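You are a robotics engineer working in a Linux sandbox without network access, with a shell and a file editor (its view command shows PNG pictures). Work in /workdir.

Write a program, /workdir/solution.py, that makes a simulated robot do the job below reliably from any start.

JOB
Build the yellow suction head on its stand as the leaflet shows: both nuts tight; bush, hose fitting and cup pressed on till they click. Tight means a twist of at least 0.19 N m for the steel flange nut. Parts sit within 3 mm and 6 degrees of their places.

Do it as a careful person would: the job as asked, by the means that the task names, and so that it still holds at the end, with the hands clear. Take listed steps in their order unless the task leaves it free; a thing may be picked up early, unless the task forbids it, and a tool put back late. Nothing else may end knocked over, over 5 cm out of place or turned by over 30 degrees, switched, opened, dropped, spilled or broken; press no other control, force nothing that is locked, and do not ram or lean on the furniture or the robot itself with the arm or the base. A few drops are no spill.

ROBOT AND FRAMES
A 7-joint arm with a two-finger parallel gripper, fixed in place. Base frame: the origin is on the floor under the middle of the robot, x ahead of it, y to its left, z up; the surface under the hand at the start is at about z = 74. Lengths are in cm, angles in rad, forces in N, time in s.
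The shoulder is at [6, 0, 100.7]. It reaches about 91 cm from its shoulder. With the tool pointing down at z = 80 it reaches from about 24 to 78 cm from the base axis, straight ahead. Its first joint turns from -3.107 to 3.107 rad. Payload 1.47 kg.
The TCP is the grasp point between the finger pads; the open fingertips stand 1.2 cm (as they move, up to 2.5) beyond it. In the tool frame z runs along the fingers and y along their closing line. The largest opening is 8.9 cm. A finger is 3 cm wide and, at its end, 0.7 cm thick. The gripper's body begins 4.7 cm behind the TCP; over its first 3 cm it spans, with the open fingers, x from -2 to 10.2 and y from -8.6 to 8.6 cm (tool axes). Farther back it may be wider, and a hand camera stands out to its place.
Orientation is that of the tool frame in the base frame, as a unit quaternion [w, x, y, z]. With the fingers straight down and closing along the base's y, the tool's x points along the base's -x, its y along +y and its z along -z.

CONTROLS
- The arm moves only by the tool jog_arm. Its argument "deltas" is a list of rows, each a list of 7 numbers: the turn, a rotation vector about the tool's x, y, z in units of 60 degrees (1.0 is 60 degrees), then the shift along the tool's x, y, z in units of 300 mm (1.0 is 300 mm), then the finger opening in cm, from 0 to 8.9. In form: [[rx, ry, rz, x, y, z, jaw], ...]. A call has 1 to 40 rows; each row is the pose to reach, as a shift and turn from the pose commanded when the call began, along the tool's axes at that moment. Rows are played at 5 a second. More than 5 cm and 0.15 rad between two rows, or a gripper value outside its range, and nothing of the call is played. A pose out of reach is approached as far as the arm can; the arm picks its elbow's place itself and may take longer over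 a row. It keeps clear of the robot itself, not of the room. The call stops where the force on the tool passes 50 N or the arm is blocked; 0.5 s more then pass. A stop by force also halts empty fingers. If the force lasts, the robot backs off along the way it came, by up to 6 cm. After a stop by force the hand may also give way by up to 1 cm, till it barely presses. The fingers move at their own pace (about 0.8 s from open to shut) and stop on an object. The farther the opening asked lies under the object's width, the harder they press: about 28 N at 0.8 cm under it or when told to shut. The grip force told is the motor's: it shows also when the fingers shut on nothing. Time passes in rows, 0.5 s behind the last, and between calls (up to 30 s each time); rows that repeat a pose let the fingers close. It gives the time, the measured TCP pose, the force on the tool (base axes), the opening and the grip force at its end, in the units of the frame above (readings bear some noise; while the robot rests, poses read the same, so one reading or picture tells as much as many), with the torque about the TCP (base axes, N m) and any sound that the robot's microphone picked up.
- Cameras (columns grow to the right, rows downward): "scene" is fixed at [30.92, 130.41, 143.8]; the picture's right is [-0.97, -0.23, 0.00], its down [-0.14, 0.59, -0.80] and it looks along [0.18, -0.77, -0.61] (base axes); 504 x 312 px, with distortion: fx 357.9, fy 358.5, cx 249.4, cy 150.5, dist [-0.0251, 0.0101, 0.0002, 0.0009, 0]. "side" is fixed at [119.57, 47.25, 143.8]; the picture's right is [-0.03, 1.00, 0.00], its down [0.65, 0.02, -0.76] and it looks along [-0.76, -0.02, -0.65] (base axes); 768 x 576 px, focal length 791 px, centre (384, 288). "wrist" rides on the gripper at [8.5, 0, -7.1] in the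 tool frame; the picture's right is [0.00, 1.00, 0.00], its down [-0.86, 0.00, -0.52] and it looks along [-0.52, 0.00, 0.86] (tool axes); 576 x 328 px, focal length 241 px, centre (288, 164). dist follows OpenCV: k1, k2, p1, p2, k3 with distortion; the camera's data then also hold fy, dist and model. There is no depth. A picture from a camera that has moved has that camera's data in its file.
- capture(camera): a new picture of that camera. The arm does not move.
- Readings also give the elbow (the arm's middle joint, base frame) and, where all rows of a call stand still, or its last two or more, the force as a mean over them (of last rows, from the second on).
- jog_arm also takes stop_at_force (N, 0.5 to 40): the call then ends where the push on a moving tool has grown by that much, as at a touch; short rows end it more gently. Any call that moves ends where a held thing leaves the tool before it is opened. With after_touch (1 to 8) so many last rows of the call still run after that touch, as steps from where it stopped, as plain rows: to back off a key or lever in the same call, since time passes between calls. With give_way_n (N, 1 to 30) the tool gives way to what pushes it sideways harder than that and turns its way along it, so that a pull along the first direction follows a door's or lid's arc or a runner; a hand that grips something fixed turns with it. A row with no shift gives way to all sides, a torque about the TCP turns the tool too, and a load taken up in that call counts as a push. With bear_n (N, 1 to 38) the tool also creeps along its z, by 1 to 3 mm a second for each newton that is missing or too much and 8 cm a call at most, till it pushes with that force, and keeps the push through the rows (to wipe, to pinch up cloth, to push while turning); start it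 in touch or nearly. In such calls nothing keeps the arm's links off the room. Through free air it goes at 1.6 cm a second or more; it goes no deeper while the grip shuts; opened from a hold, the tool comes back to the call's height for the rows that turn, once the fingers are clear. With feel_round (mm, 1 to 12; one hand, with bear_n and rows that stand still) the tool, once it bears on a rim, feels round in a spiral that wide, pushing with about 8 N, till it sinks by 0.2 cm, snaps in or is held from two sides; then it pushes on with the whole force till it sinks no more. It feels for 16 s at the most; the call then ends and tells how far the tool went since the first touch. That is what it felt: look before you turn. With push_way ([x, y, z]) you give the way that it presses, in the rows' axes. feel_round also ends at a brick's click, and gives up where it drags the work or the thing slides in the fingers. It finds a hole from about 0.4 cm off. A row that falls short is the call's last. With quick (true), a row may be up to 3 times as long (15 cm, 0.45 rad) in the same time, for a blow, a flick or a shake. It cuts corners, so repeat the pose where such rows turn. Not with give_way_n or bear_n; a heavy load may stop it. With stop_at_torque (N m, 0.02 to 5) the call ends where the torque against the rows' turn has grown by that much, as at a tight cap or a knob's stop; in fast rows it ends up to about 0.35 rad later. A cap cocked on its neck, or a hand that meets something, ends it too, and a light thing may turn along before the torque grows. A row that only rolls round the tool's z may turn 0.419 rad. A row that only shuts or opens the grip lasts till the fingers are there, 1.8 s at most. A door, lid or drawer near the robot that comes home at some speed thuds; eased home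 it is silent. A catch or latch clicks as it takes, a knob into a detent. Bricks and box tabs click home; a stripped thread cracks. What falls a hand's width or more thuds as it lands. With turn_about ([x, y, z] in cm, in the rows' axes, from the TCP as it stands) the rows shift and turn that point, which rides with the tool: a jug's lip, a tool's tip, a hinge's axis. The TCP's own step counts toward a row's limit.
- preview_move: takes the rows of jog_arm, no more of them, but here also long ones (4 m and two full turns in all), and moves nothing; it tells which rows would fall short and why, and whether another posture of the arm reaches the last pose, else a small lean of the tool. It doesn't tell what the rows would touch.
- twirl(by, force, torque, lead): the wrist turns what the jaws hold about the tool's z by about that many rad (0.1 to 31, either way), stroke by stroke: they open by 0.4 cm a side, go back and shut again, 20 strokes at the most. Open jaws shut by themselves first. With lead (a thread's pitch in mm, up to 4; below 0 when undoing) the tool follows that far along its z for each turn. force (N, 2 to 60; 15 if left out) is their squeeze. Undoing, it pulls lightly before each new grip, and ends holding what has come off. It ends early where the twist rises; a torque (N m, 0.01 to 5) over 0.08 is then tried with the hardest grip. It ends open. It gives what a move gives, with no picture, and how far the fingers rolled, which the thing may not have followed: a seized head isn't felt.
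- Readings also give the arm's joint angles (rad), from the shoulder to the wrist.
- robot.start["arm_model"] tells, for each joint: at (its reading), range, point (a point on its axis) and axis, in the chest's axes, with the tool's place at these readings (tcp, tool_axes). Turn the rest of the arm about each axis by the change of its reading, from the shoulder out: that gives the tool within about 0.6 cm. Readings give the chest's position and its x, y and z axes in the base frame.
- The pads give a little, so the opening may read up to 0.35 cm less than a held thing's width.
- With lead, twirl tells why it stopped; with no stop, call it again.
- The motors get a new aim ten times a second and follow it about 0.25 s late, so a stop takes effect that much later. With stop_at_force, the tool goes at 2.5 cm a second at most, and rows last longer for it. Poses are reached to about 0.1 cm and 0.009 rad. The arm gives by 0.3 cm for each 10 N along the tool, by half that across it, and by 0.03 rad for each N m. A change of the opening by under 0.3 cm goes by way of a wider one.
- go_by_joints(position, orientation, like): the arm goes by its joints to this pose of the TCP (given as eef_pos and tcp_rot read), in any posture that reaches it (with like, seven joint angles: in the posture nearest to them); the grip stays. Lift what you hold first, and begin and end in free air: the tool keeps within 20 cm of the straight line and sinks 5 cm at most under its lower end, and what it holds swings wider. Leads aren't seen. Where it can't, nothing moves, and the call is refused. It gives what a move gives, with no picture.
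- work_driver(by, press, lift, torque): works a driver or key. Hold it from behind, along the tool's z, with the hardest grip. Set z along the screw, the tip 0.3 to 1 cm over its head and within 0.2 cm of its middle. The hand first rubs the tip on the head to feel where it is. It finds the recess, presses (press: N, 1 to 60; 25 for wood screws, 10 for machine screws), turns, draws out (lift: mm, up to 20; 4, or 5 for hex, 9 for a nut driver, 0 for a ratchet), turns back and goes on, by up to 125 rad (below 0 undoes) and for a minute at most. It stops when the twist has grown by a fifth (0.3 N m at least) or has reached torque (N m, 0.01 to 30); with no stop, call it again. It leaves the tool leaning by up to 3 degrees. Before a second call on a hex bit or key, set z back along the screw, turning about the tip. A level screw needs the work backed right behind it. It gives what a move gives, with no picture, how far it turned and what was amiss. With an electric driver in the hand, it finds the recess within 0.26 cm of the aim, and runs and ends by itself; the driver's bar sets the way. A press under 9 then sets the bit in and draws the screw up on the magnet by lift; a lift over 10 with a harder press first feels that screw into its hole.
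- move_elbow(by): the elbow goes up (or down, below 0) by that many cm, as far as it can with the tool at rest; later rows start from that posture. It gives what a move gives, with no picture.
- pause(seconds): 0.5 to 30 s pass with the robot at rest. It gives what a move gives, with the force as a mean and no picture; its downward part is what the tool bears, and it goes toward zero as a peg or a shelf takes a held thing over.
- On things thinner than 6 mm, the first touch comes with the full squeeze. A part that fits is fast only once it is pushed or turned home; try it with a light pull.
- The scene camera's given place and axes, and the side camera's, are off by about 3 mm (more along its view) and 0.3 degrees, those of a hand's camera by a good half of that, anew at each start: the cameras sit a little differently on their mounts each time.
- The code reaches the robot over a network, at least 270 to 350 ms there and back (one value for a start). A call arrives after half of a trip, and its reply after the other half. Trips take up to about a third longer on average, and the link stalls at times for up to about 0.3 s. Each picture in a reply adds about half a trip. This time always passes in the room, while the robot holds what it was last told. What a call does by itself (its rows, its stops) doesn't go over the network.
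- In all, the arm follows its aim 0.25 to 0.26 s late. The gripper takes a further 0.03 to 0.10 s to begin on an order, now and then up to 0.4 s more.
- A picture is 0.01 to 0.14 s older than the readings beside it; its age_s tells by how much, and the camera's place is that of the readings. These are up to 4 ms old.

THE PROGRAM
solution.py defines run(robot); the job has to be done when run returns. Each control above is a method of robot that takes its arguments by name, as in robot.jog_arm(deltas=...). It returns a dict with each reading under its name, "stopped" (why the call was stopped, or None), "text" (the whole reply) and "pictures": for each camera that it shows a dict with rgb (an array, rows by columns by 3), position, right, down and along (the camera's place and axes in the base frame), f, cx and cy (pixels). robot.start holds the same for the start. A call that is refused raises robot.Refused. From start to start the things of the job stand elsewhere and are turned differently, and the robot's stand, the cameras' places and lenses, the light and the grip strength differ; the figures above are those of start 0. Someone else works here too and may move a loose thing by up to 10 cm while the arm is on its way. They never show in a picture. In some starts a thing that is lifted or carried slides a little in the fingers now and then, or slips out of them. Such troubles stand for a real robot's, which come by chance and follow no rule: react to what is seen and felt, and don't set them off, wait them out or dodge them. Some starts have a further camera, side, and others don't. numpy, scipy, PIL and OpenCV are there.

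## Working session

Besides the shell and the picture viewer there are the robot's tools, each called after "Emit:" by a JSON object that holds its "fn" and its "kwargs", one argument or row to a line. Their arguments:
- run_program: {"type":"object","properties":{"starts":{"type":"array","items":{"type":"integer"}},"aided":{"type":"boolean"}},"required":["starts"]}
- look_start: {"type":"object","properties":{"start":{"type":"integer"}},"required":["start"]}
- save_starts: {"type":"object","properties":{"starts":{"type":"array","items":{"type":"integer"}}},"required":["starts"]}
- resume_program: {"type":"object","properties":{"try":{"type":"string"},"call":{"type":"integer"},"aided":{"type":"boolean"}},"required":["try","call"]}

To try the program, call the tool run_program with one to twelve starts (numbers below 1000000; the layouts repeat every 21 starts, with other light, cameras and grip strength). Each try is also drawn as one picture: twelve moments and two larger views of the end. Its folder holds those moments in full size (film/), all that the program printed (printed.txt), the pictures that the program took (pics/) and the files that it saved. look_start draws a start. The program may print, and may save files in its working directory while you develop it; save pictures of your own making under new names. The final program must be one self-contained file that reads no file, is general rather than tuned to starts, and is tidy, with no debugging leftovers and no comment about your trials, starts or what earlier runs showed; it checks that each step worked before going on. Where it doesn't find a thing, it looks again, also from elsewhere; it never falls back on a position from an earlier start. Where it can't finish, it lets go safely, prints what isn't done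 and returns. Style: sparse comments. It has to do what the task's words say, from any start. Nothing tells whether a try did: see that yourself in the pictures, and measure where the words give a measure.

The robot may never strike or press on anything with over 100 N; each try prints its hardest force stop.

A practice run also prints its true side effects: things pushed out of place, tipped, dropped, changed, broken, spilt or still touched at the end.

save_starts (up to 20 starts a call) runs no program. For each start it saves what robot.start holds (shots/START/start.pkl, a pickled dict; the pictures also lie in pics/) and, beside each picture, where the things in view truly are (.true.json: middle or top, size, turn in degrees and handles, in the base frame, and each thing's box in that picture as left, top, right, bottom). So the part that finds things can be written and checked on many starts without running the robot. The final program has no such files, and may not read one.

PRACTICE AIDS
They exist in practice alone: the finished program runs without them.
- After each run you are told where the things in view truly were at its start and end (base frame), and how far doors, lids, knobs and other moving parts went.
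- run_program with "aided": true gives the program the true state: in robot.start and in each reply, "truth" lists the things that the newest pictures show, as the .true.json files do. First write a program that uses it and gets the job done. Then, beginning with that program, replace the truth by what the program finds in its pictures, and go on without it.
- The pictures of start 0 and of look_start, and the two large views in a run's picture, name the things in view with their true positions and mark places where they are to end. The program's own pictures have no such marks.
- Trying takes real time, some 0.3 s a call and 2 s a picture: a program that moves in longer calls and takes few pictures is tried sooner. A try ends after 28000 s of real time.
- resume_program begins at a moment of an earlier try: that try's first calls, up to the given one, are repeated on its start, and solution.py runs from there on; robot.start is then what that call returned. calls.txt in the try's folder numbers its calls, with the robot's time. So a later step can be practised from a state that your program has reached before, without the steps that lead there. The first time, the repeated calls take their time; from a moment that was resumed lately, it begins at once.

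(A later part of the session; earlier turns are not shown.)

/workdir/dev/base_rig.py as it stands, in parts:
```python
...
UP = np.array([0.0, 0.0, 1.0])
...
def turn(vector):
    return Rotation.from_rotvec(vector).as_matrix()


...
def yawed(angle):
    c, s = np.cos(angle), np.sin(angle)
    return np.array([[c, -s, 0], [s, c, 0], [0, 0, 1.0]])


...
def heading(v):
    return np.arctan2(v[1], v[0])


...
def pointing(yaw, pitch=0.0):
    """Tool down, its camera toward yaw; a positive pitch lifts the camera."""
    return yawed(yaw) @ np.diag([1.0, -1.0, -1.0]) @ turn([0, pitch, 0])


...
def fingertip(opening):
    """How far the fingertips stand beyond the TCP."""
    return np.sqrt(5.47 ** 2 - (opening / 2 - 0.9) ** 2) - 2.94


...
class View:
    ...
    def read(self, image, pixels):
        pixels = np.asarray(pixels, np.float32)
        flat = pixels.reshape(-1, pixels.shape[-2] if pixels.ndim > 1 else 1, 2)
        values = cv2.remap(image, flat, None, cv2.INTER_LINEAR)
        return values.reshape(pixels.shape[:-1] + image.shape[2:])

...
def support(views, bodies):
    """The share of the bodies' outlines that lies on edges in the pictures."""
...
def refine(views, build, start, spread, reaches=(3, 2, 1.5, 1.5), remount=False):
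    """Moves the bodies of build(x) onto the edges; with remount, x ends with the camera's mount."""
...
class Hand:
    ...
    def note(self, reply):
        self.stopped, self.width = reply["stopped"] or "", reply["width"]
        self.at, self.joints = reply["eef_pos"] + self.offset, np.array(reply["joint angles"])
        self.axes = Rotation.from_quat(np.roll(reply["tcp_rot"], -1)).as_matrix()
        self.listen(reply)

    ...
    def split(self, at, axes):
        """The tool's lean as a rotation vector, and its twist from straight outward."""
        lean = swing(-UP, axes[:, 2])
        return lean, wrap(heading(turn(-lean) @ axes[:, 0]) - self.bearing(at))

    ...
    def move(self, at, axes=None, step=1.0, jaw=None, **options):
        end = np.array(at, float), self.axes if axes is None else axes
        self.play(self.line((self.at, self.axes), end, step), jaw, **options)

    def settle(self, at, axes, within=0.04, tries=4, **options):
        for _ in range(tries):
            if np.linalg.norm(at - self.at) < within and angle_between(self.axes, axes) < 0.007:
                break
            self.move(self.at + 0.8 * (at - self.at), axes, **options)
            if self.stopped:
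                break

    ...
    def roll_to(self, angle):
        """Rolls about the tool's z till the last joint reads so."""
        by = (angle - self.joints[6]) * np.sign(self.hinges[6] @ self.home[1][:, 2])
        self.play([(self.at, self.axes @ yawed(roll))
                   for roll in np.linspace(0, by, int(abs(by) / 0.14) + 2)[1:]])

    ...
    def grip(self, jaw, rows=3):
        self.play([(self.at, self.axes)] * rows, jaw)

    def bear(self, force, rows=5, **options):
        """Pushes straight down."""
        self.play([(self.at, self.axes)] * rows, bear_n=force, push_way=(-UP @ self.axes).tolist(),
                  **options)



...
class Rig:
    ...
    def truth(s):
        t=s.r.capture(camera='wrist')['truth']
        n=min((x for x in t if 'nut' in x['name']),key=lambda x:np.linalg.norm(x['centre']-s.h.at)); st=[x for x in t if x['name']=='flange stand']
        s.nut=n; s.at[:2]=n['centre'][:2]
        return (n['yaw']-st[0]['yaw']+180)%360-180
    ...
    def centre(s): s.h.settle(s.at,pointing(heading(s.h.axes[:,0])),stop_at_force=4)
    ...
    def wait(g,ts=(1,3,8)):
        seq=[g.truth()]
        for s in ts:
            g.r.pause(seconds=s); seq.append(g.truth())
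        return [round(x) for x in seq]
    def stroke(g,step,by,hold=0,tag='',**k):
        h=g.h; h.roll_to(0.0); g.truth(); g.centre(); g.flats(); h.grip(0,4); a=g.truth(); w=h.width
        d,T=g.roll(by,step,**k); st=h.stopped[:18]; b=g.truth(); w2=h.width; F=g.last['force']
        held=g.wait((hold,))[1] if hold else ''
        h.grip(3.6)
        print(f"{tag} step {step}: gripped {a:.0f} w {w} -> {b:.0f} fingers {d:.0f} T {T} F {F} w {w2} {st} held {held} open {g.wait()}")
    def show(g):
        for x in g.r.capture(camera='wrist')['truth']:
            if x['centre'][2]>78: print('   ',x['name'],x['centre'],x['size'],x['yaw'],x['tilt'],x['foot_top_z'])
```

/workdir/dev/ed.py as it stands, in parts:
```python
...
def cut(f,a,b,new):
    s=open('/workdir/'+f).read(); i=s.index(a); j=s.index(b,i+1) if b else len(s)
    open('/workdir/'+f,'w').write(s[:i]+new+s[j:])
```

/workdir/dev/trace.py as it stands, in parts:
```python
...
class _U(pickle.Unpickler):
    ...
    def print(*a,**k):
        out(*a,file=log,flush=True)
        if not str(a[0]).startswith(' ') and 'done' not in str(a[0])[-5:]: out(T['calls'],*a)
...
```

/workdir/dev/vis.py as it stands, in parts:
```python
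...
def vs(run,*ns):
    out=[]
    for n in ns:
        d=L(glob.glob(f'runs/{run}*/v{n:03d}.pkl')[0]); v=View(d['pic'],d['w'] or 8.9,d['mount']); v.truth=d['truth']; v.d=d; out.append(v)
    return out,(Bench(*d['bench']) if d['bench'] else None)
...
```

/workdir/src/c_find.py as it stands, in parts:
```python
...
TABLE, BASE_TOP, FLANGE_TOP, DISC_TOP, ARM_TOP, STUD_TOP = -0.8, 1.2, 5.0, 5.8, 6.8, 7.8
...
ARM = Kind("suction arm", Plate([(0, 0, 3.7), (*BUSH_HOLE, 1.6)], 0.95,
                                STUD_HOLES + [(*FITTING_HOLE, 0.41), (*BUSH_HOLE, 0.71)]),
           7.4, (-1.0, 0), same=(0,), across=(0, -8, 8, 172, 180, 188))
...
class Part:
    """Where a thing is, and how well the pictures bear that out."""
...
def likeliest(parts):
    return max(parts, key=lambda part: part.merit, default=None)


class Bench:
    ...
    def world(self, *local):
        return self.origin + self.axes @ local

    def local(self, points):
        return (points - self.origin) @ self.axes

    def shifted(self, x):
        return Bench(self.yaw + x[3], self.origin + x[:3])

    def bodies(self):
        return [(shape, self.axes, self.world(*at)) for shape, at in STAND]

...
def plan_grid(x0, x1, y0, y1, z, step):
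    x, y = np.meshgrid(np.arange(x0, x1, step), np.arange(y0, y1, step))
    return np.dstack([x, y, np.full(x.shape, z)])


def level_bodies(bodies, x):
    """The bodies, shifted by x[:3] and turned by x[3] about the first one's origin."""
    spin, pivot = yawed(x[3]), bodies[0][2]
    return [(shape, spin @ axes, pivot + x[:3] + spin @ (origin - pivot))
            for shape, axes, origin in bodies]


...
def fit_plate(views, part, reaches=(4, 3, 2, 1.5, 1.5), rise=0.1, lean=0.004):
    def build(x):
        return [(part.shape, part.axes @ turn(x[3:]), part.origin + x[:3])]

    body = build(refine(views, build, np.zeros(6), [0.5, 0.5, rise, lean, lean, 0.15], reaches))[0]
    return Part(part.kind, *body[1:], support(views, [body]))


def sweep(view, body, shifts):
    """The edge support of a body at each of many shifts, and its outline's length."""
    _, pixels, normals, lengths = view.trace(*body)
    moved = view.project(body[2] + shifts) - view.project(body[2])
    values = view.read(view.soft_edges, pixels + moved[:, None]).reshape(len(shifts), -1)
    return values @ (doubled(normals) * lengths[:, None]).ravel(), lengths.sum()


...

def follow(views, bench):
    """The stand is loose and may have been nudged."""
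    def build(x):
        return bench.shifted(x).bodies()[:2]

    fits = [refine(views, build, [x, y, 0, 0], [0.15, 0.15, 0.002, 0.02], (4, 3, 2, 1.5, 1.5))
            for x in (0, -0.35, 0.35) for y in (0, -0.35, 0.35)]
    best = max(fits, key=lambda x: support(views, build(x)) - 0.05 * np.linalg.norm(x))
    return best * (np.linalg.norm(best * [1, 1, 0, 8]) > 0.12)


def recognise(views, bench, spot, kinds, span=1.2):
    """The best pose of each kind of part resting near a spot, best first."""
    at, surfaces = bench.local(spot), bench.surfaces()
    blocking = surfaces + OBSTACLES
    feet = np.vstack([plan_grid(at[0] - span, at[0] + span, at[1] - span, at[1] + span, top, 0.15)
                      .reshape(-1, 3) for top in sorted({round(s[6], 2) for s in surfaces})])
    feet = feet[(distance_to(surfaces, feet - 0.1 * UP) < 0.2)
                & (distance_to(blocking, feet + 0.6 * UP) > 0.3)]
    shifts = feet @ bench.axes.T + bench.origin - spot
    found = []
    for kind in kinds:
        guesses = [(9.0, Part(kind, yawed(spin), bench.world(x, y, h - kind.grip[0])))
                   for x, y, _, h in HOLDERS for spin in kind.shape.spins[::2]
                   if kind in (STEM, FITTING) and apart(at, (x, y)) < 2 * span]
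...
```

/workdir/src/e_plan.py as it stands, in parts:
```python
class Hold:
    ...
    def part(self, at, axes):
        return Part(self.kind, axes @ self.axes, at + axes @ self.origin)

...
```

```bash
cd /workdir
python3 - <<'EOF'
s=open('/tmp/base.py').read()
s=s.replace("h=g.h; h.roll_to(0.0); g.truth()","h=g.h; h.grip(3.6); h.roll_to(0.0); g.truth()")
s+='''
def tw(g,by,tq,lead=1.0,force=20,wait=(1,3,8)):
    h=g.h; g.truth(); g.centre(); h.grip(1.05,5); r=g.r.twirl(by=by,force=force,torque=tq,lead=lead); h.note(r); h.jaw=3.2; st=h.stopped
    print('twirl',by,tq,re.findall(r'rolled: ([-\\d.]+)\\nstrokes: (\\d+)',r['text']),st[-50:],g.wait(wait),g.nut['centre'],r.get('heard',''))
    return st
def things(g,name):
    return [x for x in g.r.capture(camera='wrist')['truth'] if name in x['name']]
def goto(g,xy,z=84.62,up=90,jaw=3.6,yaw=None):
    h=g.h; h.grip(jaw); h.roll_to(0.0); ax=pointing(heading(h.axes[:,0]) if yaw is None else yaw)
    h.move(np.r_[h.at[:2],up],ax); h.move(np.r_[xy[:2],up],ax); h.settle(np.r_[xy[:2],up],ax)
    h.move(np.r_[xy[:2],z+1],ax,step=0.5,stop_at_force=4); h.settle(np.r_[xy[:2],z+1],ax,stop_at_force=4); h.move(np.r_[xy[:2],z],ax,step=0.2,stop_at_force=4); g.at=np.r_[xy[:2],z]
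'''
open('/tmp/base.py','w').write(s); open('dev/base_rig.py','w').write(s)
EOF
cp /tmp/base.py solution.py; cat >> solution.py <<'EOF'
def run(robot):
    g=Rig(robot); h=g.h; g.truth()
    tw(g,18,0.08); print(g.nut)
    g.stroke(0.04,0.45)
    n1=np.array(g.nut['centre']); st=things(g,'flange stand')[0]; a=np.radians(st['yaw'])
    o=np.array(st['centre'])-4.5*yawed(a)[:,0]; stud=2*o-n1
    n2=np.array([27.7,42.6,75.5]); off=fingertip(2.35)-0.22
    goto(g,n2,75.5+off,yaw=np.radians(45)); h.grip(1.05,5); print('w',h.width)
    goto(g,stud,82.3+off+1.25,jaw=1.05,yaw=np.radians(45)); print(h.stopped,h.at)
    h.move(h.at-1.0*UP,step=0.1,stop_at_force=3); print(h.at); h.bear(6,4,feel_round=4); print(h.at)
    h.grip(3.6); g.truth(); print(g.nut['centre']); g.at[2]=g.nut['centre'][2]+off
    for k in range(5):
        s=tw(g,18,0.08,wait=(1,)); g.at[2]=g.nut['centre'][2]+off
        if s: break
    g.stroke(0.04,0.45); g.stroke(0.04,0.45); s2=np.array(g.nut['centre'])
    goto(g,n1); print('first again'); g.stroke(0.04,0.45); g.stroke(0.04,0.45); tw(g,3,0.28); g.stroke(0.04,0.45)
    goto(g,s2); print('second again'); tw(g,3,0.28); g.stroke(0.04,0.45)
    g.show()
EOF
```

```text
(no output)
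```

Emit:
{"fn": "resume_program", "kwargs": {
  "try": "032_start406",
  "call": 145,
  "aided": true
}}

```text
start 406: the program ran to its end; ended at 1151 s after 302 calls; force stops 0; side effects: none; picture: runs/053_start406/film.png
truly, at the start (base frame, cm): flange disc middle [43.5, 29.4, 75.2], turned -35.0 degrees; suction arm middle [21.8, 57.6, 76.1], turned 45.0 degrees; cup stem middle [49.1, 42.0, 76.9], turned 102.0 degrees; steel flange nut middle [23.5, 46.8, 75.5], turned -45.0 degrees; steel flange nut middle [27.7, 42.6, 75.5], turned -45.0 degrees; guide bush middle [48.2, 35.2, 75.8], turned -97.0 degrees; hose fitting middle [53.5, 44.9, 75.4], turned 124.0 degrees; suction cup middle [31.9, 38.3, 75.9], turned -45.0 degrees; flange stand middle [35.3, 47.7, 78.7], turned -45.0 degrees; suction head board middle [34.6, 45.3, 75.5], turned -45.0 degrees; riser block middle [50.3, 21.7, 75.4], turned -43.0 degrees
truly, at the end (base frame, cm): flange disc middle [32.2, 50.9, 80.2], turned -45.0 degrees; suction arm middle [35.3, 47.5, 81.1], turned -46.0 degrees; cup stem middle [49.0, 42.0, 76.9], turned 102.0 degrees; steel flange nut middle [30.3, 49.2, 82.3], turned -60.0 degrees; steel flange nut middle [33.9, 52.7, 82.3], turned -70.0 degrees; guide bush middle [48.2, 35.2, 75.8], turned -97.0 degrees; hose fitting middle [53.5, 44.9, 75.4], turned 124.0 degrees; suction cup middle [31.9, 38.4, 75.9], turned -45.0 degrees; flange stand middle [35.3, 47.8, 78.7], turned -45.0 degrees; suction head board middle [34.6, 45.3, 75.5], turned -45.0 degrees; grey spacer middle [56.8, 54.5, 74.8], turned -45.0 degrees; grey spacer middle [61.0, 58.7, 74.8], turned -45.0 degrees; metal card middle [62.0, 53.8, 74.3],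 turned -45.0 degrees; metal card middle [62.1, 53.8, 74.2], turned -45.0 degrees; metal card middle [62.1, 53.7, 74.0], turned -45.0 degrees; engraved slate coaster middle [33.9, 85.4, 74.3], turned -34.0 degrees
twirl 18 0.08 [('3.648', '4')] he twist at the wrist rose to the torque asked for [4, 4, 4, 4] [30.3, 49.2, 82.3] 
{'name': 'steel flange nut', 'centre': [30.3, 49.2, 82.3], 'size': [2.4, 2.3, 1.4], 'yaw': -41.0, 'tilt': 0, 'foot_top_z': [81.6, 83.0]}
 step 0.04: gripped 4 w 2.25 -> -19 fingers 26 T 0.08 F [0.7, -3.5, 3.8] w 2.34  held  open [-15, -9, -3, -3]
w 2.4
 [33.97 52.69 85.9 ]
[33.93 52.76 85.12]
[33.91 52.73 85.12]
[33.9, 52.7, 82.9]
twirl 18 0.08 [('17.994', '7')]  [48, 48] [33.9, 52.7, 82.6] 
twirl 18 0.08 [('15.882', '6')]  [-143, -143] [33.9, 52.7, 82.3] 
twirl 18 0.08 [('3.648', '4')] he twist at the wrist rose to the torque asked for [3, 3] [33.9, 52.7, 82.3] 
 step 0.04: gripped 3 w 2.27 -> -19 fingers 25 T 0.31 F [3.3, 2.2, 0.1] w 2.34  held  open [-19, -19, -19, -19]
 step 0.04: gripped -19 w 2.28 -> -23 fingers 25 T 0.11 F [0.1, -0.1, 0.0] w 2.41  held  open [-23, -23, -23, -23]
first again
 step 0.04: gripped 11 w 2.28 -> -11 fingers 25 T 0.29 F [3.0, -0.8, -0.1] w 2.3  held  open [-11, -11, -11, -11]
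 step 0.04: gripped -11 w 2.28 -> -14 fingers 26 T 0.16 F [0.2, 0.0, -0.5] w 2.4  held  open [-14, -14, -14, -14]
twirl 3 0.28 [('0.192', '2')] he twist at the wrist rose to the torque asked for [-14, -14, -14, -14] [30.3, 49.2, 82.3] 
 step 0.04: gripped -14 w 2.28 -> -15 fingers 26 T 0.09 F [1.8, 0.0, -0.2] w 2.34  held  open [-15, -15, -15, -15]
second again
twirl 3 0.28 [('1.588', '4')] he twist at the wrist rose to the torque asked for [-24, -24, -24, -24] [33.9, 52.7, 82.3] 
 step 0.04: gripped -24 w 2.28 -> -25 fingers 26 T 0.06 F [0.2, -2.0, 0.3] w 2.37  held  open [-25, -25, -25, -25]
    flange disc [32.2, 50.9, 80.2] [6.8, 6.8, 0.8] -45.0 0 [79.8, 80.6]
    suction arm [35.3, 47.5, 81.1] [16.8, 7.4, 1.0] -46.0 0 [80.6, 81.6]
    steel flange nut [30.3, 49.2, 82.3] [2.4, 2.3, 1.4] -60.0 0 [81.6, 83.0]
    steel flange nut [33.9, 52.7, 82.3] [2.4, 2.3, 1.4] -70.0 0 [81.6, 83.0]
    flange stand [35.3, 47.8, 78.7] [19.0, 9.6, 7.8] -45.0 0 [74.8, 82.6]
```

```bash
cd /workdir; cat dev/trace.py; cat dev/lg.sh; cat dev/vis.py | head -60; grep -n "def upright" -A22 src/e_plan.py; grep -n "def view_pose" -A22 src/e_plan.py
```

```text
import pickle,time,functools,sys
np.set_printoptions(precision=2, suppress=True, linewidth=200)
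T=dict(n=0,truth=None,job=None,calls=0,t=0)
def _loc(p):
    j=T['job']; return j.bench.local(p) if j.bench else p
def _fmt(x):
    if isinstance(x,Part):
        s=f"<{x.kind.name[-4:]} {_loc(x.origin)} t{np.degrees(x.tilt):.0f} m{x.merit:.2f}"
        c=[t for t in T['truth'] or [] if t['name'].endswith(x.kind.name) and np.linalg.norm(x.origin-t['centre'])<(6 if x.kind is ARM else 3)]
        if c:
            t=min(c,key=lambda t:np.linalg.norm(x.origin-t['centre'])); o=x.origin+x.axes@([4.7,0,-.5] if x.kind is ARM else [0,0,-.4] if x.kind is DISC else [0,0,0])
            s+=f" e{o-t['centre']} tt{t['tilt']}"
        return s+'>'
    if isinstance(x,Plan):
        at,ax=x.hold.pose(*x.start); at2,ax2=x.hold.pose(*x.end); j=T['job']; g=lambda a,r:f"lean{np.degrees(between(r[:,2],-UP)):.0f} tw{np.degrees(j.hand.split(a,r)[1]):.0f}"
        return f"<plan rho{np.degrees(between(x.hold.axes[:,2],-UP)):.0f} o{x.hold.origin} take {g(at,ax)} {x.open_at_start:.1f} put {g(at2,ax2)} {x.open_at_end:.1f} end{_loc(x.end[1])} t{np.degrees(between(x.end[0][:,2],UP)):.0f}>"
    if isinstance(x,Step): return x.kind.name
    if isinstance(x,View): return f"v{x.n}"
    if isinstance(x,(list,tuple)): return '['+' '.join(map(_fmt,x[:4]))+']'
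    if isinstance(x,np.ndarray): return ''
    return '' if x is None else str(x)[:30]
def _wrap(owner,name,show=lambda a,r:_fmt(r)):
    f=owner[name] if isinstance(owner,dict) else getattr(owner,name)
    def g(*a,**k):
        t0=time.process_time(); r=f(*a,**k); print(f"  [{T['calls']} {T['t']:.0f}s] {name} {show(a,r)} cpu{time.process_time()-t0:.0f}",flush=True); return r
    if isinstance(owner,dict): owner[name]=g
    else: setattr(owner,name,g)
class Spy:
    def __init__(s,r): s.r=r; s.start=r.start; s.Refused=r.Refused
    def __getattr__(s,name):
        def f(**k):
            r=getattr(s.r,name)(**k); T['calls']+=1; T['t']=r.get('t',T['t']); j=T['job']
            if name=='capture':
                T['truth']=r.get('truth'); T['n']+=1; h=j.hold
                pickle.dump(dict(pic=r['pictures']['wrist'],w=j.hand.width,truth=r.get('truth'),p=j.hand.at,R=j.hand.axes,mount=j.mount,hold=h and (h.kind.name,h.axes,h.origin),bench=j.bench and (j.bench.yaw,j.bench.origin)),open(f"v{T['n']:03d}.pkl",'wb'))
            elif r.get('stopped') or r.get('heard') or 'bear_n' in k or name in('twirl','move_elbow','go_by_joints') or 'short' in r['text']:
                ex=[l[:110] for l in r['text'].split('\n') if not l.startswith(('t:','eef','tcp','force','mean','torque','width','grasp','joint','elbow','chest','stops so','strokes'))]
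                ex=' | '.join(ex).split('; the commanded')[0].replace('the force on the tool changed by as much as was asked','touch').replace('the tool went since the first touch','went').replace('stopped in row','row')
                print(f"    [{T['calls']}] {name[:5]} {({a:b for a,b in k.items() if a not in('deltas','push_way','by','force','torque','lead','like','position','orientation')})} at{_loc(r['eef_pos']+j.hand.offset)} F{np.array(r.get('mean force',r['force']))} w{r['width']} {ex} {r['joint angles'] if name=='move_elbow' else ''}")
            if name=='jog_arm' and j.hold and T.get('aim') is not None:
                R_=Rotation.from_quat(np.roll(r['tcp_rot'],-1)).as_matrix(); d=j.hold.part(r['eef_pos']+j.hand.offset,R_).origin-T['aim']
                if np.hypot(*d[:2])<1 and d[2]<1.5: print(f"      . {d@j.bench.axes} n{len(k['deltas'])}")
            return r
        return f
_look=Job.look
def look(s):
    v=_look(s); v.n=T['n']; return v
Job.look=look
_init=Job.__init__
def init(s,r): T['job']=s; _init(s,r)
Job.__init__=init
_wrap(Job,'take_stock',lambda a,r:' '.join(map(_fmt,a[0].bench.parts))+f" o{a[0].bench.origin} mount{a[0].mount[:3]}")
_wrap(Job,'touch_base',lambda a,r:a[0].hand.offset)
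_wrap(Job,'inspect',lambda a,r:_fmt(a[1])+' -> '+_fmt(r))
_wrap(Job,'on_seat',lambda a,r:f"v{T['n']} {_fmt(r[0] or T['fit'])} {'off'+str((r[0].origin-a[0].seat_of(a[1]))@a[0].bench.axes) if r[0] else 'NONE'} o{a[0].bench.origin} arm {_fmt(a[0].built.get(STEPS[1]))}")
_fos=Job.fit_on_seat
def fos(*a): T['fit']=_fos(*a); return T['fit']
Job.fit_on_seat=fos
class Abort(BaseException): pass
_recover=Job.recover
def recover(s):
    T['rec']=T.get('rec',0)+1
    if T['rec']>LIM: raise Abort()
    _recover(s)
Job.recover=recover
_survey=Job.survey
def survey(s,*a):
    T['sur']=T.get('sur',0)+1
    if T['sur']>LIM: raise Abort()
    return _survey(s,*a)
Job.survey=survey
_wrap(Job,'take',lambda a,r:f"w{a[0].hand.width} o{a[0].hold.origin} q{a[0].hand.joints}")
_wrap(Job,'draw_in',lambda a,r:_loc(a[0].hand.at)); _wrap(Planner,'transfer'); _wrap(Planner,'rescue')
DROP=()
LIM=25 if DROP else 9
_travel=Job.travel
def travel(j,at,axes,jaw=None):
    k=len(j.built)
    if j.hold and k in DROP and k not in T.setdefault('dropped',[]):
        T['dropped'].append(k); rng=np.random.default_rng(int(abs(j.hand.at.sum())*1e4)); r=j.planner().route(at,axes,j.hand.width,j.hold)
        j.hand.play(r[:rng.integers(1,len(r)+1)]); w=j.hand.jaw; print('  DROP',_fmt(j.hold.part(j.hand.at,j.hand.axes)))
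        j.hand.grip(j.hand.width+.8); j.hand.grip(w,5); j.check_grip()
    _travel(j,at,axes,jaw)
Job.travel=travel
_wrap(globals(),'fit_held',lambda a,r:f"v{a[0].n} {_fmt(r)} d{(r.origin-a[1].origin)@a[2]} a{np.degrees(between(r.axis,a[1].axis)):.1f} m0 {support([a[0]],[a[1].body]):.2f}")
_rec=recognise
def recognise(views,*a,**k):
    r=_rec(views,*a,**k)
    if sys._getframe(1).f_code.co_name=='inspect': print('     rec',[(p.kind.name[-4:],round(float(p.merit),2),round(np.degrees(p.tilt))) for p in r[:3]])
    return r
import os,io
_SH={**{k.name:k for k in (NUT,FITTING,BUSH,STEM,CUP,DISC,ARM)},**{'s'+k.name:k.shape for k in (NUT,FITTING,BUSH,STEM,CUP,DISC,ARM)},**{str(i):s for i,s in enumerate(STEPS)},'Part':Part,'Bench':Bench}
class _P(pickle.Pickler):
    def persistent_id(s,o): return next((k for k,v in _SH.items() if v is o),None)
class _U(pickle.Unpickler):
    def persistent_load(s,k): return _SH[k]
_build=Job.build
def build(j,step):
    if step in j.built: return
    _P(open(f"state{STEPS.index(step)}_{T['calls']}.pkl",'wb')).dump(({k:v for k,v in j.__dict__.items() if k not in('robot','hand')},j.hand.offset,j.hand.clicks-j.hand.pops))
    _build(j,step)
Job.build=build
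RESUME=None
if RESUME:
    def _fb(j):
        d,j.hand.offset,j.hand.clicks=_U(open(RESUME,'rb')).load(); j.__dict__.update(d); j.hand.at=j.hand.at+j.hand.offset
    Job.find_bench=_fb; _ts=Job.take_stock; Job.take_stock=lambda j,v,first=False:None if first else _ts(j,v); Job.touch_base=lambda j:None
_hover=Job.hover
def hover(j,axes,origin):
    T['aim']=origin; return _hover(j,axes,origin)
Job.hover=hover
_run=run
def run(robot):
    global print
    import builtins; log=open('log.txt','w'); out=builtins.print
    def print(*a,**k):
        out(*a,file=log,flush=True)
        if not str(a[0]).startswith(' ') and 'done' not in str(a[0])[-5:]: out(T['calls'],*a)
    try: _run(Spy(robot))
    except Abort: out('ABORT')
# usage: lg.sh run from-pattern to-pattern [width]
sed -n "/$2/,/${3:-zzzz}/p" /workdir/runs/$1/log.txt | grep -v '^      \. ' | sed -E -e "s/jog_a //; s/ cpu[0-9]$//; s/stop_at_force/sf/; s/ +/ /g; s/\[ /[/g; s/[{}']//g; s/it sank and bears again, or is held from two sides/sank/; s/ o\[[0-9. ]+74[0-9. ]+\]//; s/ arm < arm.*//; s/\[v[0-9]+ v[0-9]+ (v[0-9]+)\]/\1/; s/inspect <[^>]*> ->/inspect/" | grep -v "^ rec\|rolled: 1[5-8]" | cut -c1-${4:-170}
import glob,json,pickle,sys,time
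for f in sorted(glob.glob('src/[a-e]_*.py')): exec(open(f).read())
exec(open('dev/crop.py').read())
np.set_printoptions(precision=3, suppress=True, linewidth=170)
U=unit([1,-1,0]); V=unit([1,1,0])
LAY={int(k):v for k,v in json.load(open('dev/layouts.json')).items()}
def load(pat,mount=np.zeros(6)):
    vs=[]
    for f in sorted(glob.glob(pat)):
        d=L(f); v=View(d['pic'],d['w'] or 8.9,mount); v.name=f; v.truth=d['truth']; vs.append(v)
    return vs
def over(view,bodies,sc=3,c=None,half=None):
    im=cv2.resize(view.rgb[...,::-1].astype(np.uint8),None,fx=sc,fy=sc,interpolation=cv2.INTER_CUBIC)
    for b in bodies:
        _,px,_,_=view.trace(*b)
        for u,v in (px+0.5)*sc-0.5:
            if abs(u)<1e4 and abs(v)<1e4: cv2.circle(im,(int(u*16),int(v*16)),10,(0,0,255),-1,cv2.LINE_AA,4)
    if c is not None:
        u,v=(view.project(np.array(c,float))+0.5)*sc
        im=cv2.warpAffine(im,np.array([[1,0,round(half*sc-u)],[0,1,round(half*sc-v)]],float),(2*half*sc,2*half*sc))
    return im
def ortho(view,c,z,u0,u1,v0,v1,ppc=20,st=1):
    us=np.arange(u0*ppc,u1*ppc)/ppc; vs=np.arange(v1*ppc,v0*ppc,-1)/ppc
    P=np.array([c[0],c[1],z])+us[None,:,None]*U+vs[:,None,None]*V
    im=view.read(view.rgb,view.project(P))[...,::-1].astype(np.uint8).copy()
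    for a in range(u0,u1,st):
        for b in range(v0,v1,st):
            cv2.circle(im,(int((a-u0)*ppc),int((v1-b)*ppc)),2 if a%5==0 and b%5==0 else 1,(255,0,0) if a%5==0 and b%5==0 else (0,0,255),-1)
    return im
NAMES={'steel flange nut':'flange nut','cup stem':'cup stem','guide bush':'guide bush','hose fitting':'hose fitting','suction cup':'suction cup'}
def calibrated(s):
    yaw,o,m,ps=L(f'dev/cal{s}.pkl'); b=Bench(yaw,o); b.parts=[Part(k,*p) for k,p in zip((DISC,ARM),ps)]
    return load(f'runs/008_start{s}/sv*.pkl',m),b,m
KN={k.name:k for k in (NUT,FITTING,BUSH,STEM,CUP,DISC,ARM)}
def vs(run,*ns):
    out=[]
    for n in ns:
        d=L(glob.glob(f'runs/{run}*/v{n:03d}.pkl')[0]); v=View(d['pic'],d['w'] or 8.9,d['mount']); v.truth=d['truth']; v.d=d; out.append(v)
    return out,(Bench(*d['bench']) if d['bench'] else None)
def tr(v,name): return [t for t in v.truth if t['name'].endswith(name)]
def sheet(ims,cols,f='/tmp/a.png'):
    while len(ims)%cols: ims.append(ims[0]*0)
    cv2.imwrite(f,np.vstack([np.hstack(ims[i:i+cols]) for i in range(0,len(ims),cols)]))
208:    def upright(self, at, opening):
209-        """The best axes for the tool to point straight down at this place."""
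210-        hold = Hold(None, np.eye(3), np.zeros(3), opening)
211-        options = self.options(hold, [(pointing(yaw), at, 0) for yaw in degrees_range(0, 360, 15)])
212-        place = self.best(hold, options, [(0, opening, finger_points(opening))], np.inf)[1]
213-        if place is None:
214-            raise Trouble("no room for the hand")
215-        return place[0]
216-
217-    def route(self, at, axes, opening, load=None):
218-        """Up, over and down, as low as keeps clear."""
219-        hand = self.hand
220-        fingers = [finger_points(width)[::2] for width in (hand.width, opening)]
221-        points = np.vstack([BODY_POINTS, *fingers] + ([load.points()] if load else []))
222-        both = (hand.at, hand.axes), (at, axes)
223-        near = min([24.0] + [np.linalg.norm(hand.wrist(*pose)) for pose in both])
224-        for height in max(at[2], hand.at[2]) + np.arange(0, 31, 2.0):
225-            ends = [(hand.within(np.r_[p[:2], height], r, near), r) for p, r in both]
226-            over = [(hand.within(p, r, near), r) for p, r in hand.line(*ends, 2.2)]
227-            if all(self.gaps(points, *pose).min() > 1.4 for pose in ends[:1] + over):
228-                break
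229-        poses = [(hand.at, hand.axes)]
230-        for pose in ends[:1] + over + [(at, axes)]:
195:    def view_pose(self, point, yaw, slant, ranges, opening):
196-        """A clear pose from which the camera sees a point, about so far off the vertical."""
197-        fingers = finger_points(opening)
198-        for distance in ranges:
199-            axes = pointing(yaw, np.radians(31 - slant))
200-            at = point - axes @ (LENS_AT + distance * LENS_AXES[:, 2])
201-            reached = self.hand.within(at, axes, 25, 62.5)
202-            if (apart(at, reached) < 0.3 * distance and self.effort(reached, axes) < np.inf
203-                    and self.gaps(fingers, reached, axes).min() > 1.5
204-                    and self.strain(reached, axes) < 2):
205-                return reached, axes
206-        return None
207-
208-    def upright(self, at, opening):
209-        """The best axes for the tool to point straight down at this place."""
210-        hold = Hold(None, np.eye(3), np.zeros(3), opening)
211-        options = self.options(hold, [(pointing(yaw), at, 0) for yaw in degrees_range(0, 360, 15)])
212-        place = self.best(hold, options, [(0, opening, finger_points(opening))], np.inf)[1]
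213-        if place is None:
214-            raise Trouble("no room for the hand")
215-        return place[0]
216-
217-    def route(self, at, axes, opening, load=None):
```

```bash
cd /workdir; ls runs/033_start406 | head -8; ls runs/033_start406 | wc -l; grep -n "twirl" runs/033_start406/log.txt | cut -c1-260; grep -c . runs/033_start406/log.txt; grep -n "on_seat\|follow" runs/033_start406/log.txt | cut -c1-200 | head -12; df -h /workdir | tail -1
```

```text
calls.txt
film
film.png
log.txt
pics
printed.txt
solution.py
state0_31.pkl
172
61:    [172] twirl {} at[ 0.01 -2.62 10.12] F[-0.04  0.04  0.02] w3.58 fingers rolled: 17.994 
63:    [175] twirl {} at[ 0.   -2.63  9.84] F[-0.03 -0.16  0.08] w3.6 fingers rolled: 16.057 
65:    [178] twirl {} at[-0.08 -2.59  9.83] F[ 0.2   0.16 -0.01] w3.59 fingers rolled: 4.206 | stopped: the twist at the wrist rose to the torque asked for 
86:    [229] twirl {} at[-0.05  2.38 10.09] F[ 0.01 -0.05  0.1 ] w3.59 fingers rolled: 17.994 
88:    [232] twirl {} at[0.   2.32 9.93] F[ 0.07  0.1  -0.26] w3.52 fingers rolled: 16.581 
90:    [235] twirl {} at[-0.05  2.43  9.9 ] F[ 0.   -0.08 -0.08] w3.53 fingers rolled: 3.997 | stopped: the twist at the wrist rose to the torque asked for 
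251
8:  [46 148s] on_seat v19 <disc [-0.04  0.06  5.32] t1 m0.39> NONE o[32.2  50.94 74.71] arm  cpu1
28:  [101 308s] on_seat v37 <disc [-0.03  0.09  5.8 ] t0 m0.55> off[-0.03  0.09 -0.  ] o[32.2  50.94 74.71] arm  cpu1
44:  [133 384s] on_seat v45 < arm [ 0.06 -0.06  7.01] t4 m0.69> off[ 0.06 -0.06  0.21] o[32.2  50.94 74.71] arm  cpu1
60:  [164 452s] on_seat v53 < nut [ 0.   -2.52  8.11] t1 m0.58> off[ 0.   -0.02  0.61] o[32.2  50.94 74.71] arm < arm [ 0.08 -0.1   7.05] t4 m0.59> cpu1
66:  [187 661s] on_seat v56 < nut [ 0.03 -2.53  7.51] t2 m0.53> off[ 0.03 -0.03  0.01] o[32.2  50.94 74.71] arm < arm [ 0.04 -0.06  6.79] t0 m0.59> cpu2
85:  [221 734s] on_seat v64 < nut [-0.02  2.48  8.09] t1 m0.58> off[-0.02 -0.02  0.59] o[32.2  50.94 74.71] arm < arm [ 0.03 -0.09  6.8 ] t0 m0.58> cpu1
91:  [244 936s] on_seat v67 < nut [0.04 2.47 7.52] t1 m0.59> off[ 0.04 -0.03  0.02] o[32.2  50.94 74.71] arm < arm [ 0.05 -0.07  6.78] t0 m0.60> cpu2
110:  [277 1008s] on_seat v75 <ting [ 6.86 -0.1   7.48] t0 m0.71> off[0.   0.01 0.13] o[32.2  50.94 74.71] arm < arm [ 0.06 -0.06  6.79] t0 m0.55> cpu1
112:  [289 1040s] on_seat v78 <ting [ 6.85 -0.12  7.36] t0 m0.71> off[-0.01 -0.01  0.01] o[32.2  50.94 74.71] arm < arm [ 0.06 -0.07  6.77] t0 m0.54> cpu1
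121:  [312 1100s] on_seat v85 <bush [11.45 -0.27  7.66] t13 m0.14> NONE o[32.2  50.94 74.71] arm < arm [ 0.06 -0.07  6.79] t1 m0.64> cpu1
149:  [382 1288s] on_seat v107 <bush [11.45 -0.26  7.64] t13 m0.14> NONE o[32.2  50.94 74.71] arm < arm [ 0.04 -0.06  6.77] t1 m0.65> cpu1
206:  [489 1553s] on_seat v135 <bush [11.51 -0.15  7.03] t1 m0.59> off[-0.04 -0.01  0.13] o[32.2  50.94 74.71] arm < arm [ 0.05 -0.06  6.78] t1 m0.43> cpu1
/dev/vda        252G   11G   71G  13% /
```

```bash
cd /workdir; cat > /tmp/edit1.py <<'EOF'
exec(open('dev/ed.py').read())
cut('src/c_find.py','def follow(views, bench):','def recognise(','''def follow(views, bench):
    """The stand is loose and may have been nudged, or pushed some way."""
    def build(x):
        return bench.shifted(x).bodies()[:2]

    def worth(x):
        return support(views, build(x)) - 0.05 * min(np.linalg.norm(x), 1.0)

    def best_from(starts):
        return max((refine(views, build, start, [0.15, 0.15, 0.002, 0.02], (4, 3, 2, 1.5, 1.5))
                    for start in starts), key=worth)

    best = best_from([x, y, 0, 0] for x, y in product((0, -0.35, 0.35), repeat=2))
    if worth(best) < 0.3:
        shifts, starts = plan_grid(-4, 4, -4, 4, 0, 0.15).reshape(-1, 3), [best]
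        for yaw in np.arange(-0.3, 0.31, 0.03):
            score = sum(sweep(view, body, shifts)[0]
                        for view in views for body in build([0, 0, 0, yaw]))
            starts.append([*shifts[score.argmax()], yaw])
        best = best_from(starts)
    return best * (np.linalg.norm(best * [1, 1, 0, 8]) > 0.12)


''')
EOF
cat dev/ed.py; python3 /tmp/edit1.py; cat > /tmp/t1.py <<'EOF'
exec(open('dev/vis.py').read())
import re,os
rng=np.random.default_rng(0)
runs=sorted(glob.glob('runs/02[789]_*/log.txt'))[::3]
for f in runs:
    run=f.split('/')[1]; ns=[int(x) for x in re.findall(r'on_seat v(\d+)',open(f).read())]
    out=[]
    for n in ns[::2]:
        try: views,b=vs(run,n-2,n-1,n)
        except Exception as e: continue
        x=follow(views,b); b=b.shifted(x); s0=support(views,b.bodies()[:2])
        d=np.r_[rng.uniform(-2.5,2.5,2),0,rng.uniform(-.2,.2)]; b2=b.shifted(d); t=time.time(); y=follow(views,b2); t=time.time()-t
        e=y+d
        out.append(f"{s0:.2f}/{'ok' if np.linalg.norm(e*[1,1,0,8])<.2 else 'BAD%.2f'%support(views,b2.shifted(y).bodies()[:2])}")
    print(run,' '.join(out),f"{t:.1f}s",flush=True)
EOF
timeout 550 python3 /tmp/t1.py
```

```text
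def sub(f,*pairs):
    s=open('/workdir/'+f).read()
    for a,b in pairs:
        assert a in s,(f,a)
        s=s.replace(a,b)
    open('/workdir/'+f,'w').write(s)
def cut(f,a,b,new):
    s=open('/workdir/'+f).read(); i=s.index(a); j=s.index(b,i+1) if b else len(s)
    open('/workdir/'+f,'w').write(s[:i]+new+s[j:])
027_start210 0.58/ok 0.26/BAD0.16 0.26/ok 0.24/BAD0.13 0.38/BAD0.22 0.37/BAD0.29 0.34/ok 3.1s
027_start213 0.52/ok 0.26/ok 0.29/BAD0.24 0.27/ok 0.39/ok 3.7s
027_start216  3.7s
027_start219 0.51/ok 0.29/ok 0.29/ok 0.31/BAD0.25 0.35/BAD0.24 0.23/BAD0.18 3.9s
028_start216 0.49/ok 0.27/ok 0.28/ok 0.26/ok 0.39/BAD0.32 0.38/BAD0.27 3.8s
028_start223 0.51/ok 0.28/ok 0.27/BAD0.22 0.28/ok 0.41/BAD0.31 0.39/BAD0.22 3.6s
028_start226 0.51/ok 0.30/ok 0.28/BAD0.18 0.28/ok 0.28/BAD0.20 0.23/ok 5.0s
028_start229 0.50/ok 0.27/BAD0.24 0.27/ok 0.25/BAD0.07 3.8s
029_start301 0.53/ok 0.33/ok 0.26/BAD0.22 0.24/BAD0.23 0.33/ok 0.33/ok 4.7s
029_start304 0.64/ok 0.27/BAD0.24 0.27/BAD0.17 0.28/ok 0.37/ok 0.19/BAD0.22 3.4s
029_start307 0.53/BAD0.42 0.26/BAD0.18 0.25/BAD0.22 3.1s
029_start310 0.57/ok 3.1s
```

```bash
cd /workdir; cat > /tmp/edit2.py <<'EOF'
exec(open('dev/ed.py').read())
cut('src/c_find.py','def follow(views, bench):','def recognise(','''def follow(views, bench, mounted):
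    """The stand is loose and may have been nudged, or pushed some way with the parts on it."""
    def stand(x):
        return bench.shifted(x).bodies()[:2]

    def whole(x):
        return level_bodies(stand(np.zeros(4))[::-1] + [part.body for part in mounted], x)

    def best_of(starts, build):
        fits = [refine(views, build, start, [0.15, 0.15, 0.002, 0.02], (4, 3, 2, 1.5, 1.5))
                for start in starts]
        return max(fits, key=lambda x: support(views, build(x)) - 0.05 * min(np.hypot(*x[:2]), 1))

    best = best_of([[x, y, 0, 0] for x, y in product((0, -0.35, 0.35), repeat=2)], stand)
    if support(views, whole(best)) < WIDE:
        shifts, starts = plan_grid(-4, 4, -4, 4, 0, 0.15).reshape(-1, 3), []
        for yaw in np.arange(-0.3, 0.31, 0.03):
            score = sum(sweep(view, body, shifts)[0]
                        for view in views for body in whole([0, 0, 0, yaw]))
            starts.append([*shifts[score.argmax()], yaw])
        far = best_of(starts, whole)
        if support(views, whole(far)) > support(views, whole(best)) + 0.08:
            best = far
    return best * (np.linalg.norm(best * [1, 1, 0, 8]) > 0.12)


''')
EOF
python3 /tmp/edit2.py; cat > /tmp/t1.py <<'EOF'
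exec(open('dev/vis.py').read())
import re,os
WIDE=0.42
rng=np.random.default_rng(0)
runs=sorted(glob.glob('runs/02[789]_*/log.txt'))[::3]
for f in runs:
    run=f.split('/')[1]; ns=re.findall(r'on_seat v(\d+).* arm (<)?',open(f).read())
    out=[]
    for n,arm in ns[::2]:
        n=int(n)
        try: views,b=vs(run,n-2,n-1,n)
        except Exception as e: continue
        WIDE=0; x=follow(views,b,[]); b=b.shifted(x); WIDE=.42
        m=[likeliest(fit_plate(views,Part(ARM,b.axes@turn([0,dr,0]),b.world(0,0,ARM_TOP+3.4*dr)),lean=.05) for dr in (0,.05,.1,.15))] if arm else []
        s0=support(views,b.bodies()[:2]+[p.body for p in m])
        d=np.r_[rng.uniform(-2.5,2.5,2),0,rng.uniform(-.2,.2)]; b2=b.shifted(d)
        m2=[Part(ARM,yawed(d[3])@p.axes,b2.world(*b.local(p.origin))) for p in m]
        t=time.time(); y=follow(views,b2,m2); t=time.time()-t
        e=y+d; b3=b2.shifted(y)
        out.append(f"{s0:.2f}/{'ok' if np.linalg.norm(e*[1,1,0,8])<.25 else 'BAD%.1f'%np.linalg.norm(e*[1,1,0,8])}")
    print(run,' '.join(out),f"{t:.1f}s",flush=True)
EOF
timeout 570 python3 /tmp/t1.py
```

```text
027_start210 0.58/ok 0.26/BAD1.2 0.26/ok 0.24/BAD2.9 0.38/BAD1.3 0.37/BAD2.6 0.34/ok 3.2s
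027_start213 0.52/ok 0.26/ok 0.29/BAD0.4 0.27/ok 0.39/ok 3.6s
027_start216  3.6s
027_start219 0.51/ok 0.29/ok 0.29/BAD0.6 0.31/BAD0.3 0.35/BAD1.0 0.16/BAD1.3 3.7s
028_start216 0.49/ok 0.27/ok 0.28/ok 0.26/ok 0.39/BAD2.4 0.38/BAD0.7 3.1s
028_start223 0.51/ok 0.28/ok 0.27/BAD0.3 0.28/ok 0.41/BAD0.4 0.39/BAD3.1 3.1s
028_start226 0.51/ok 0.30/ok 0.28/BAD0.7 0.28/ok 0.28/BAD1.0 0.23/ok 3.5s
028_start229 0.50/ok 0.27/BAD0.3 0.27/ok 0.25/BAD3.1 3.1s
029_start301 0.53/ok 0.33/ok 0.26/BAD0.3 0.24/BAD1.1 0.33/ok 0.33/ok 3.4s
029_start304 0.64/ok 0.27/BAD0.3 0.27/BAD2.4 0.28/ok 0.37/ok 0.19/BAD1.4 3.3s
029_start307 0.53/BAD0.3 0.26/BAD0.5 0.25/BAD0.3 3.1s
029_start310 0.57/ok 2.9s
```

```bash
cd /workdir; sed -i "s/ns=re.findall(.*/ns=[(re.search(r'on_seat v(\\\\d+)',l)[1],'arm < arm' in l) for l in open(f) if 'on_seat v' in l]/" /tmp/t1.py; grep -n "ns=" /tmp/t1.py; timeout 570 python3 /tmp/t1.py
```

```text
5:runs=sorted(glob.glob('runs/02[789]_*/log.txt'))[::3]
7:    run=f.split('/')[1]; ns=[(re.search(r'on_seat v(\d+)',l)[1],'arm < arm' in l) for l in open(f) if 'on_seat v' in l]
027_start210 0.58/ok 0.26/BAD1.2 0.41/ok 0.40/ok 0.40/BAD1.0 0.40/BAD2.6 0.36/ok 4.6s
027_start213 0.52/ok 0.38/ok 0.40/ok 0.38/ok 0.40/ok 4.7s
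027_start216  4.7s
027_start219 0.51/ok 0.42/ok 0.42/ok 0.40/BAD2.3 0.38/BAD0.9 0.25/BAD1.1 5.0s
028_start216 0.49/ok 0.41/ok 0.40/ok 0.39/ok 0.41/BAD2.4 0.39/ok 5.0s
028_start223 0.51/ok 0.43/ok 0.40/ok 0.40/ok 0.42/ok 0.39/BAD0.8 4.4s
028_start226 0.51/ok 0.42/ok 0.42/BAD0.6 0.40/ok 0.39/BAD1.3 0.25/ok 5.3s
028_start229 0.50/ok 0.40/BAD0.5 0.42/ok 0.41/BAD0.3 4.8s
029_start301 0.53/ok 0.41/ok 0.38/ok 0.37/BAD1.1 0.37/ok 0.35/ok 5.1s
029_start304 0.64/ok 0.27/BAD0.3 0.41/ok 0.39/ok 0.39/ok 0.28/BAD0.5 4.8s
029_start307 0.53/BAD0.3 0.41/ok 0.40/ok 4.3s
029_start310 0.57/ok 3.3s
```

```bash
cd /workdir; cat > /tmp/edit3.py <<'EOF'
exec(open('dev/ed.py').read())
cut('src/c_find.py','    best = best_of([[x, y, 0, 0]','    return best * (np','''    def swept(x):
        shifts = plan_grid(-0.9, 1, -0.9, 1, 0, 0.15).reshape(-1, 3)
        score = sum(sweep(view, body, shifts)[0] for view in views for body in whole(x))
        return score.max(), x + np.r_[shifts[score.argmax()], 0]

    best = best_of([[x, y, 0, 0] for x, y in product((0, -0.35, 0.35), repeat=2)], stand)
    if support(views, whole(best)) < WIDE:
        around = 1.7 * np.arange(-2, 3)
        starts = [swept(np.array(x)) for x in product(around, around, [0], np.arange(-5, 6) * 0.05)]
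        far = best_of([x for _, x in sorted(starts, key=lambda s: -s[0])[:10]], whole)
        if support(views, whole(far)) > support(views, whole(best)) + 0.06:
            best = far
''')
EOF
python3 /tmp/edit3.py; sed -i 's/WIDE=.42/WIDE=.33/' /tmp/t1.py; timeout 570 python3 /tmp/t1.py
```

```text
027_start210 0.58/ok 0.26/ok 0.41/ok 0.40/ok 0.40/ok 0.40/ok 0.36/ok 4.2s
027_start213 0.52/ok 0.38/ok 0.40/ok 0.38/ok 0.40/ok 4.1s
027_start216  4.1s
027_start219 0.51/ok 0.42/ok 0.42/ok 0.40/ok 0.38/ok 0.25/ok 3.9s
028_start216 0.49/ok 0.41/ok 0.40/ok 0.39/ok 0.41/ok 0.39/ok 4.1s
028_start223 0.51/ok 0.43/ok 0.40/ok 0.40/ok 0.42/ok 0.39/ok 4.0s
028_start226 0.51/ok 0.42/ok 0.42/ok 0.40/ok 0.39/ok 0.25/ok 4.6s
028_start229 0.50/ok 0.40/ok 0.42/ok 0.41/ok 3.7s
029_start301 0.53/ok 0.41/ok 0.38/ok 0.37/ok 0.37/ok 0.35/ok 3.4s
029_start304 0.64/ok 0.27/ok 0.41/ok 0.39/ok 0.39/ok 0.28/ok 3.9s
029_start307 0.53/ok 0.41/ok 0.40/ok 4.0s
029_start310 0.57/ok 2.7s
```

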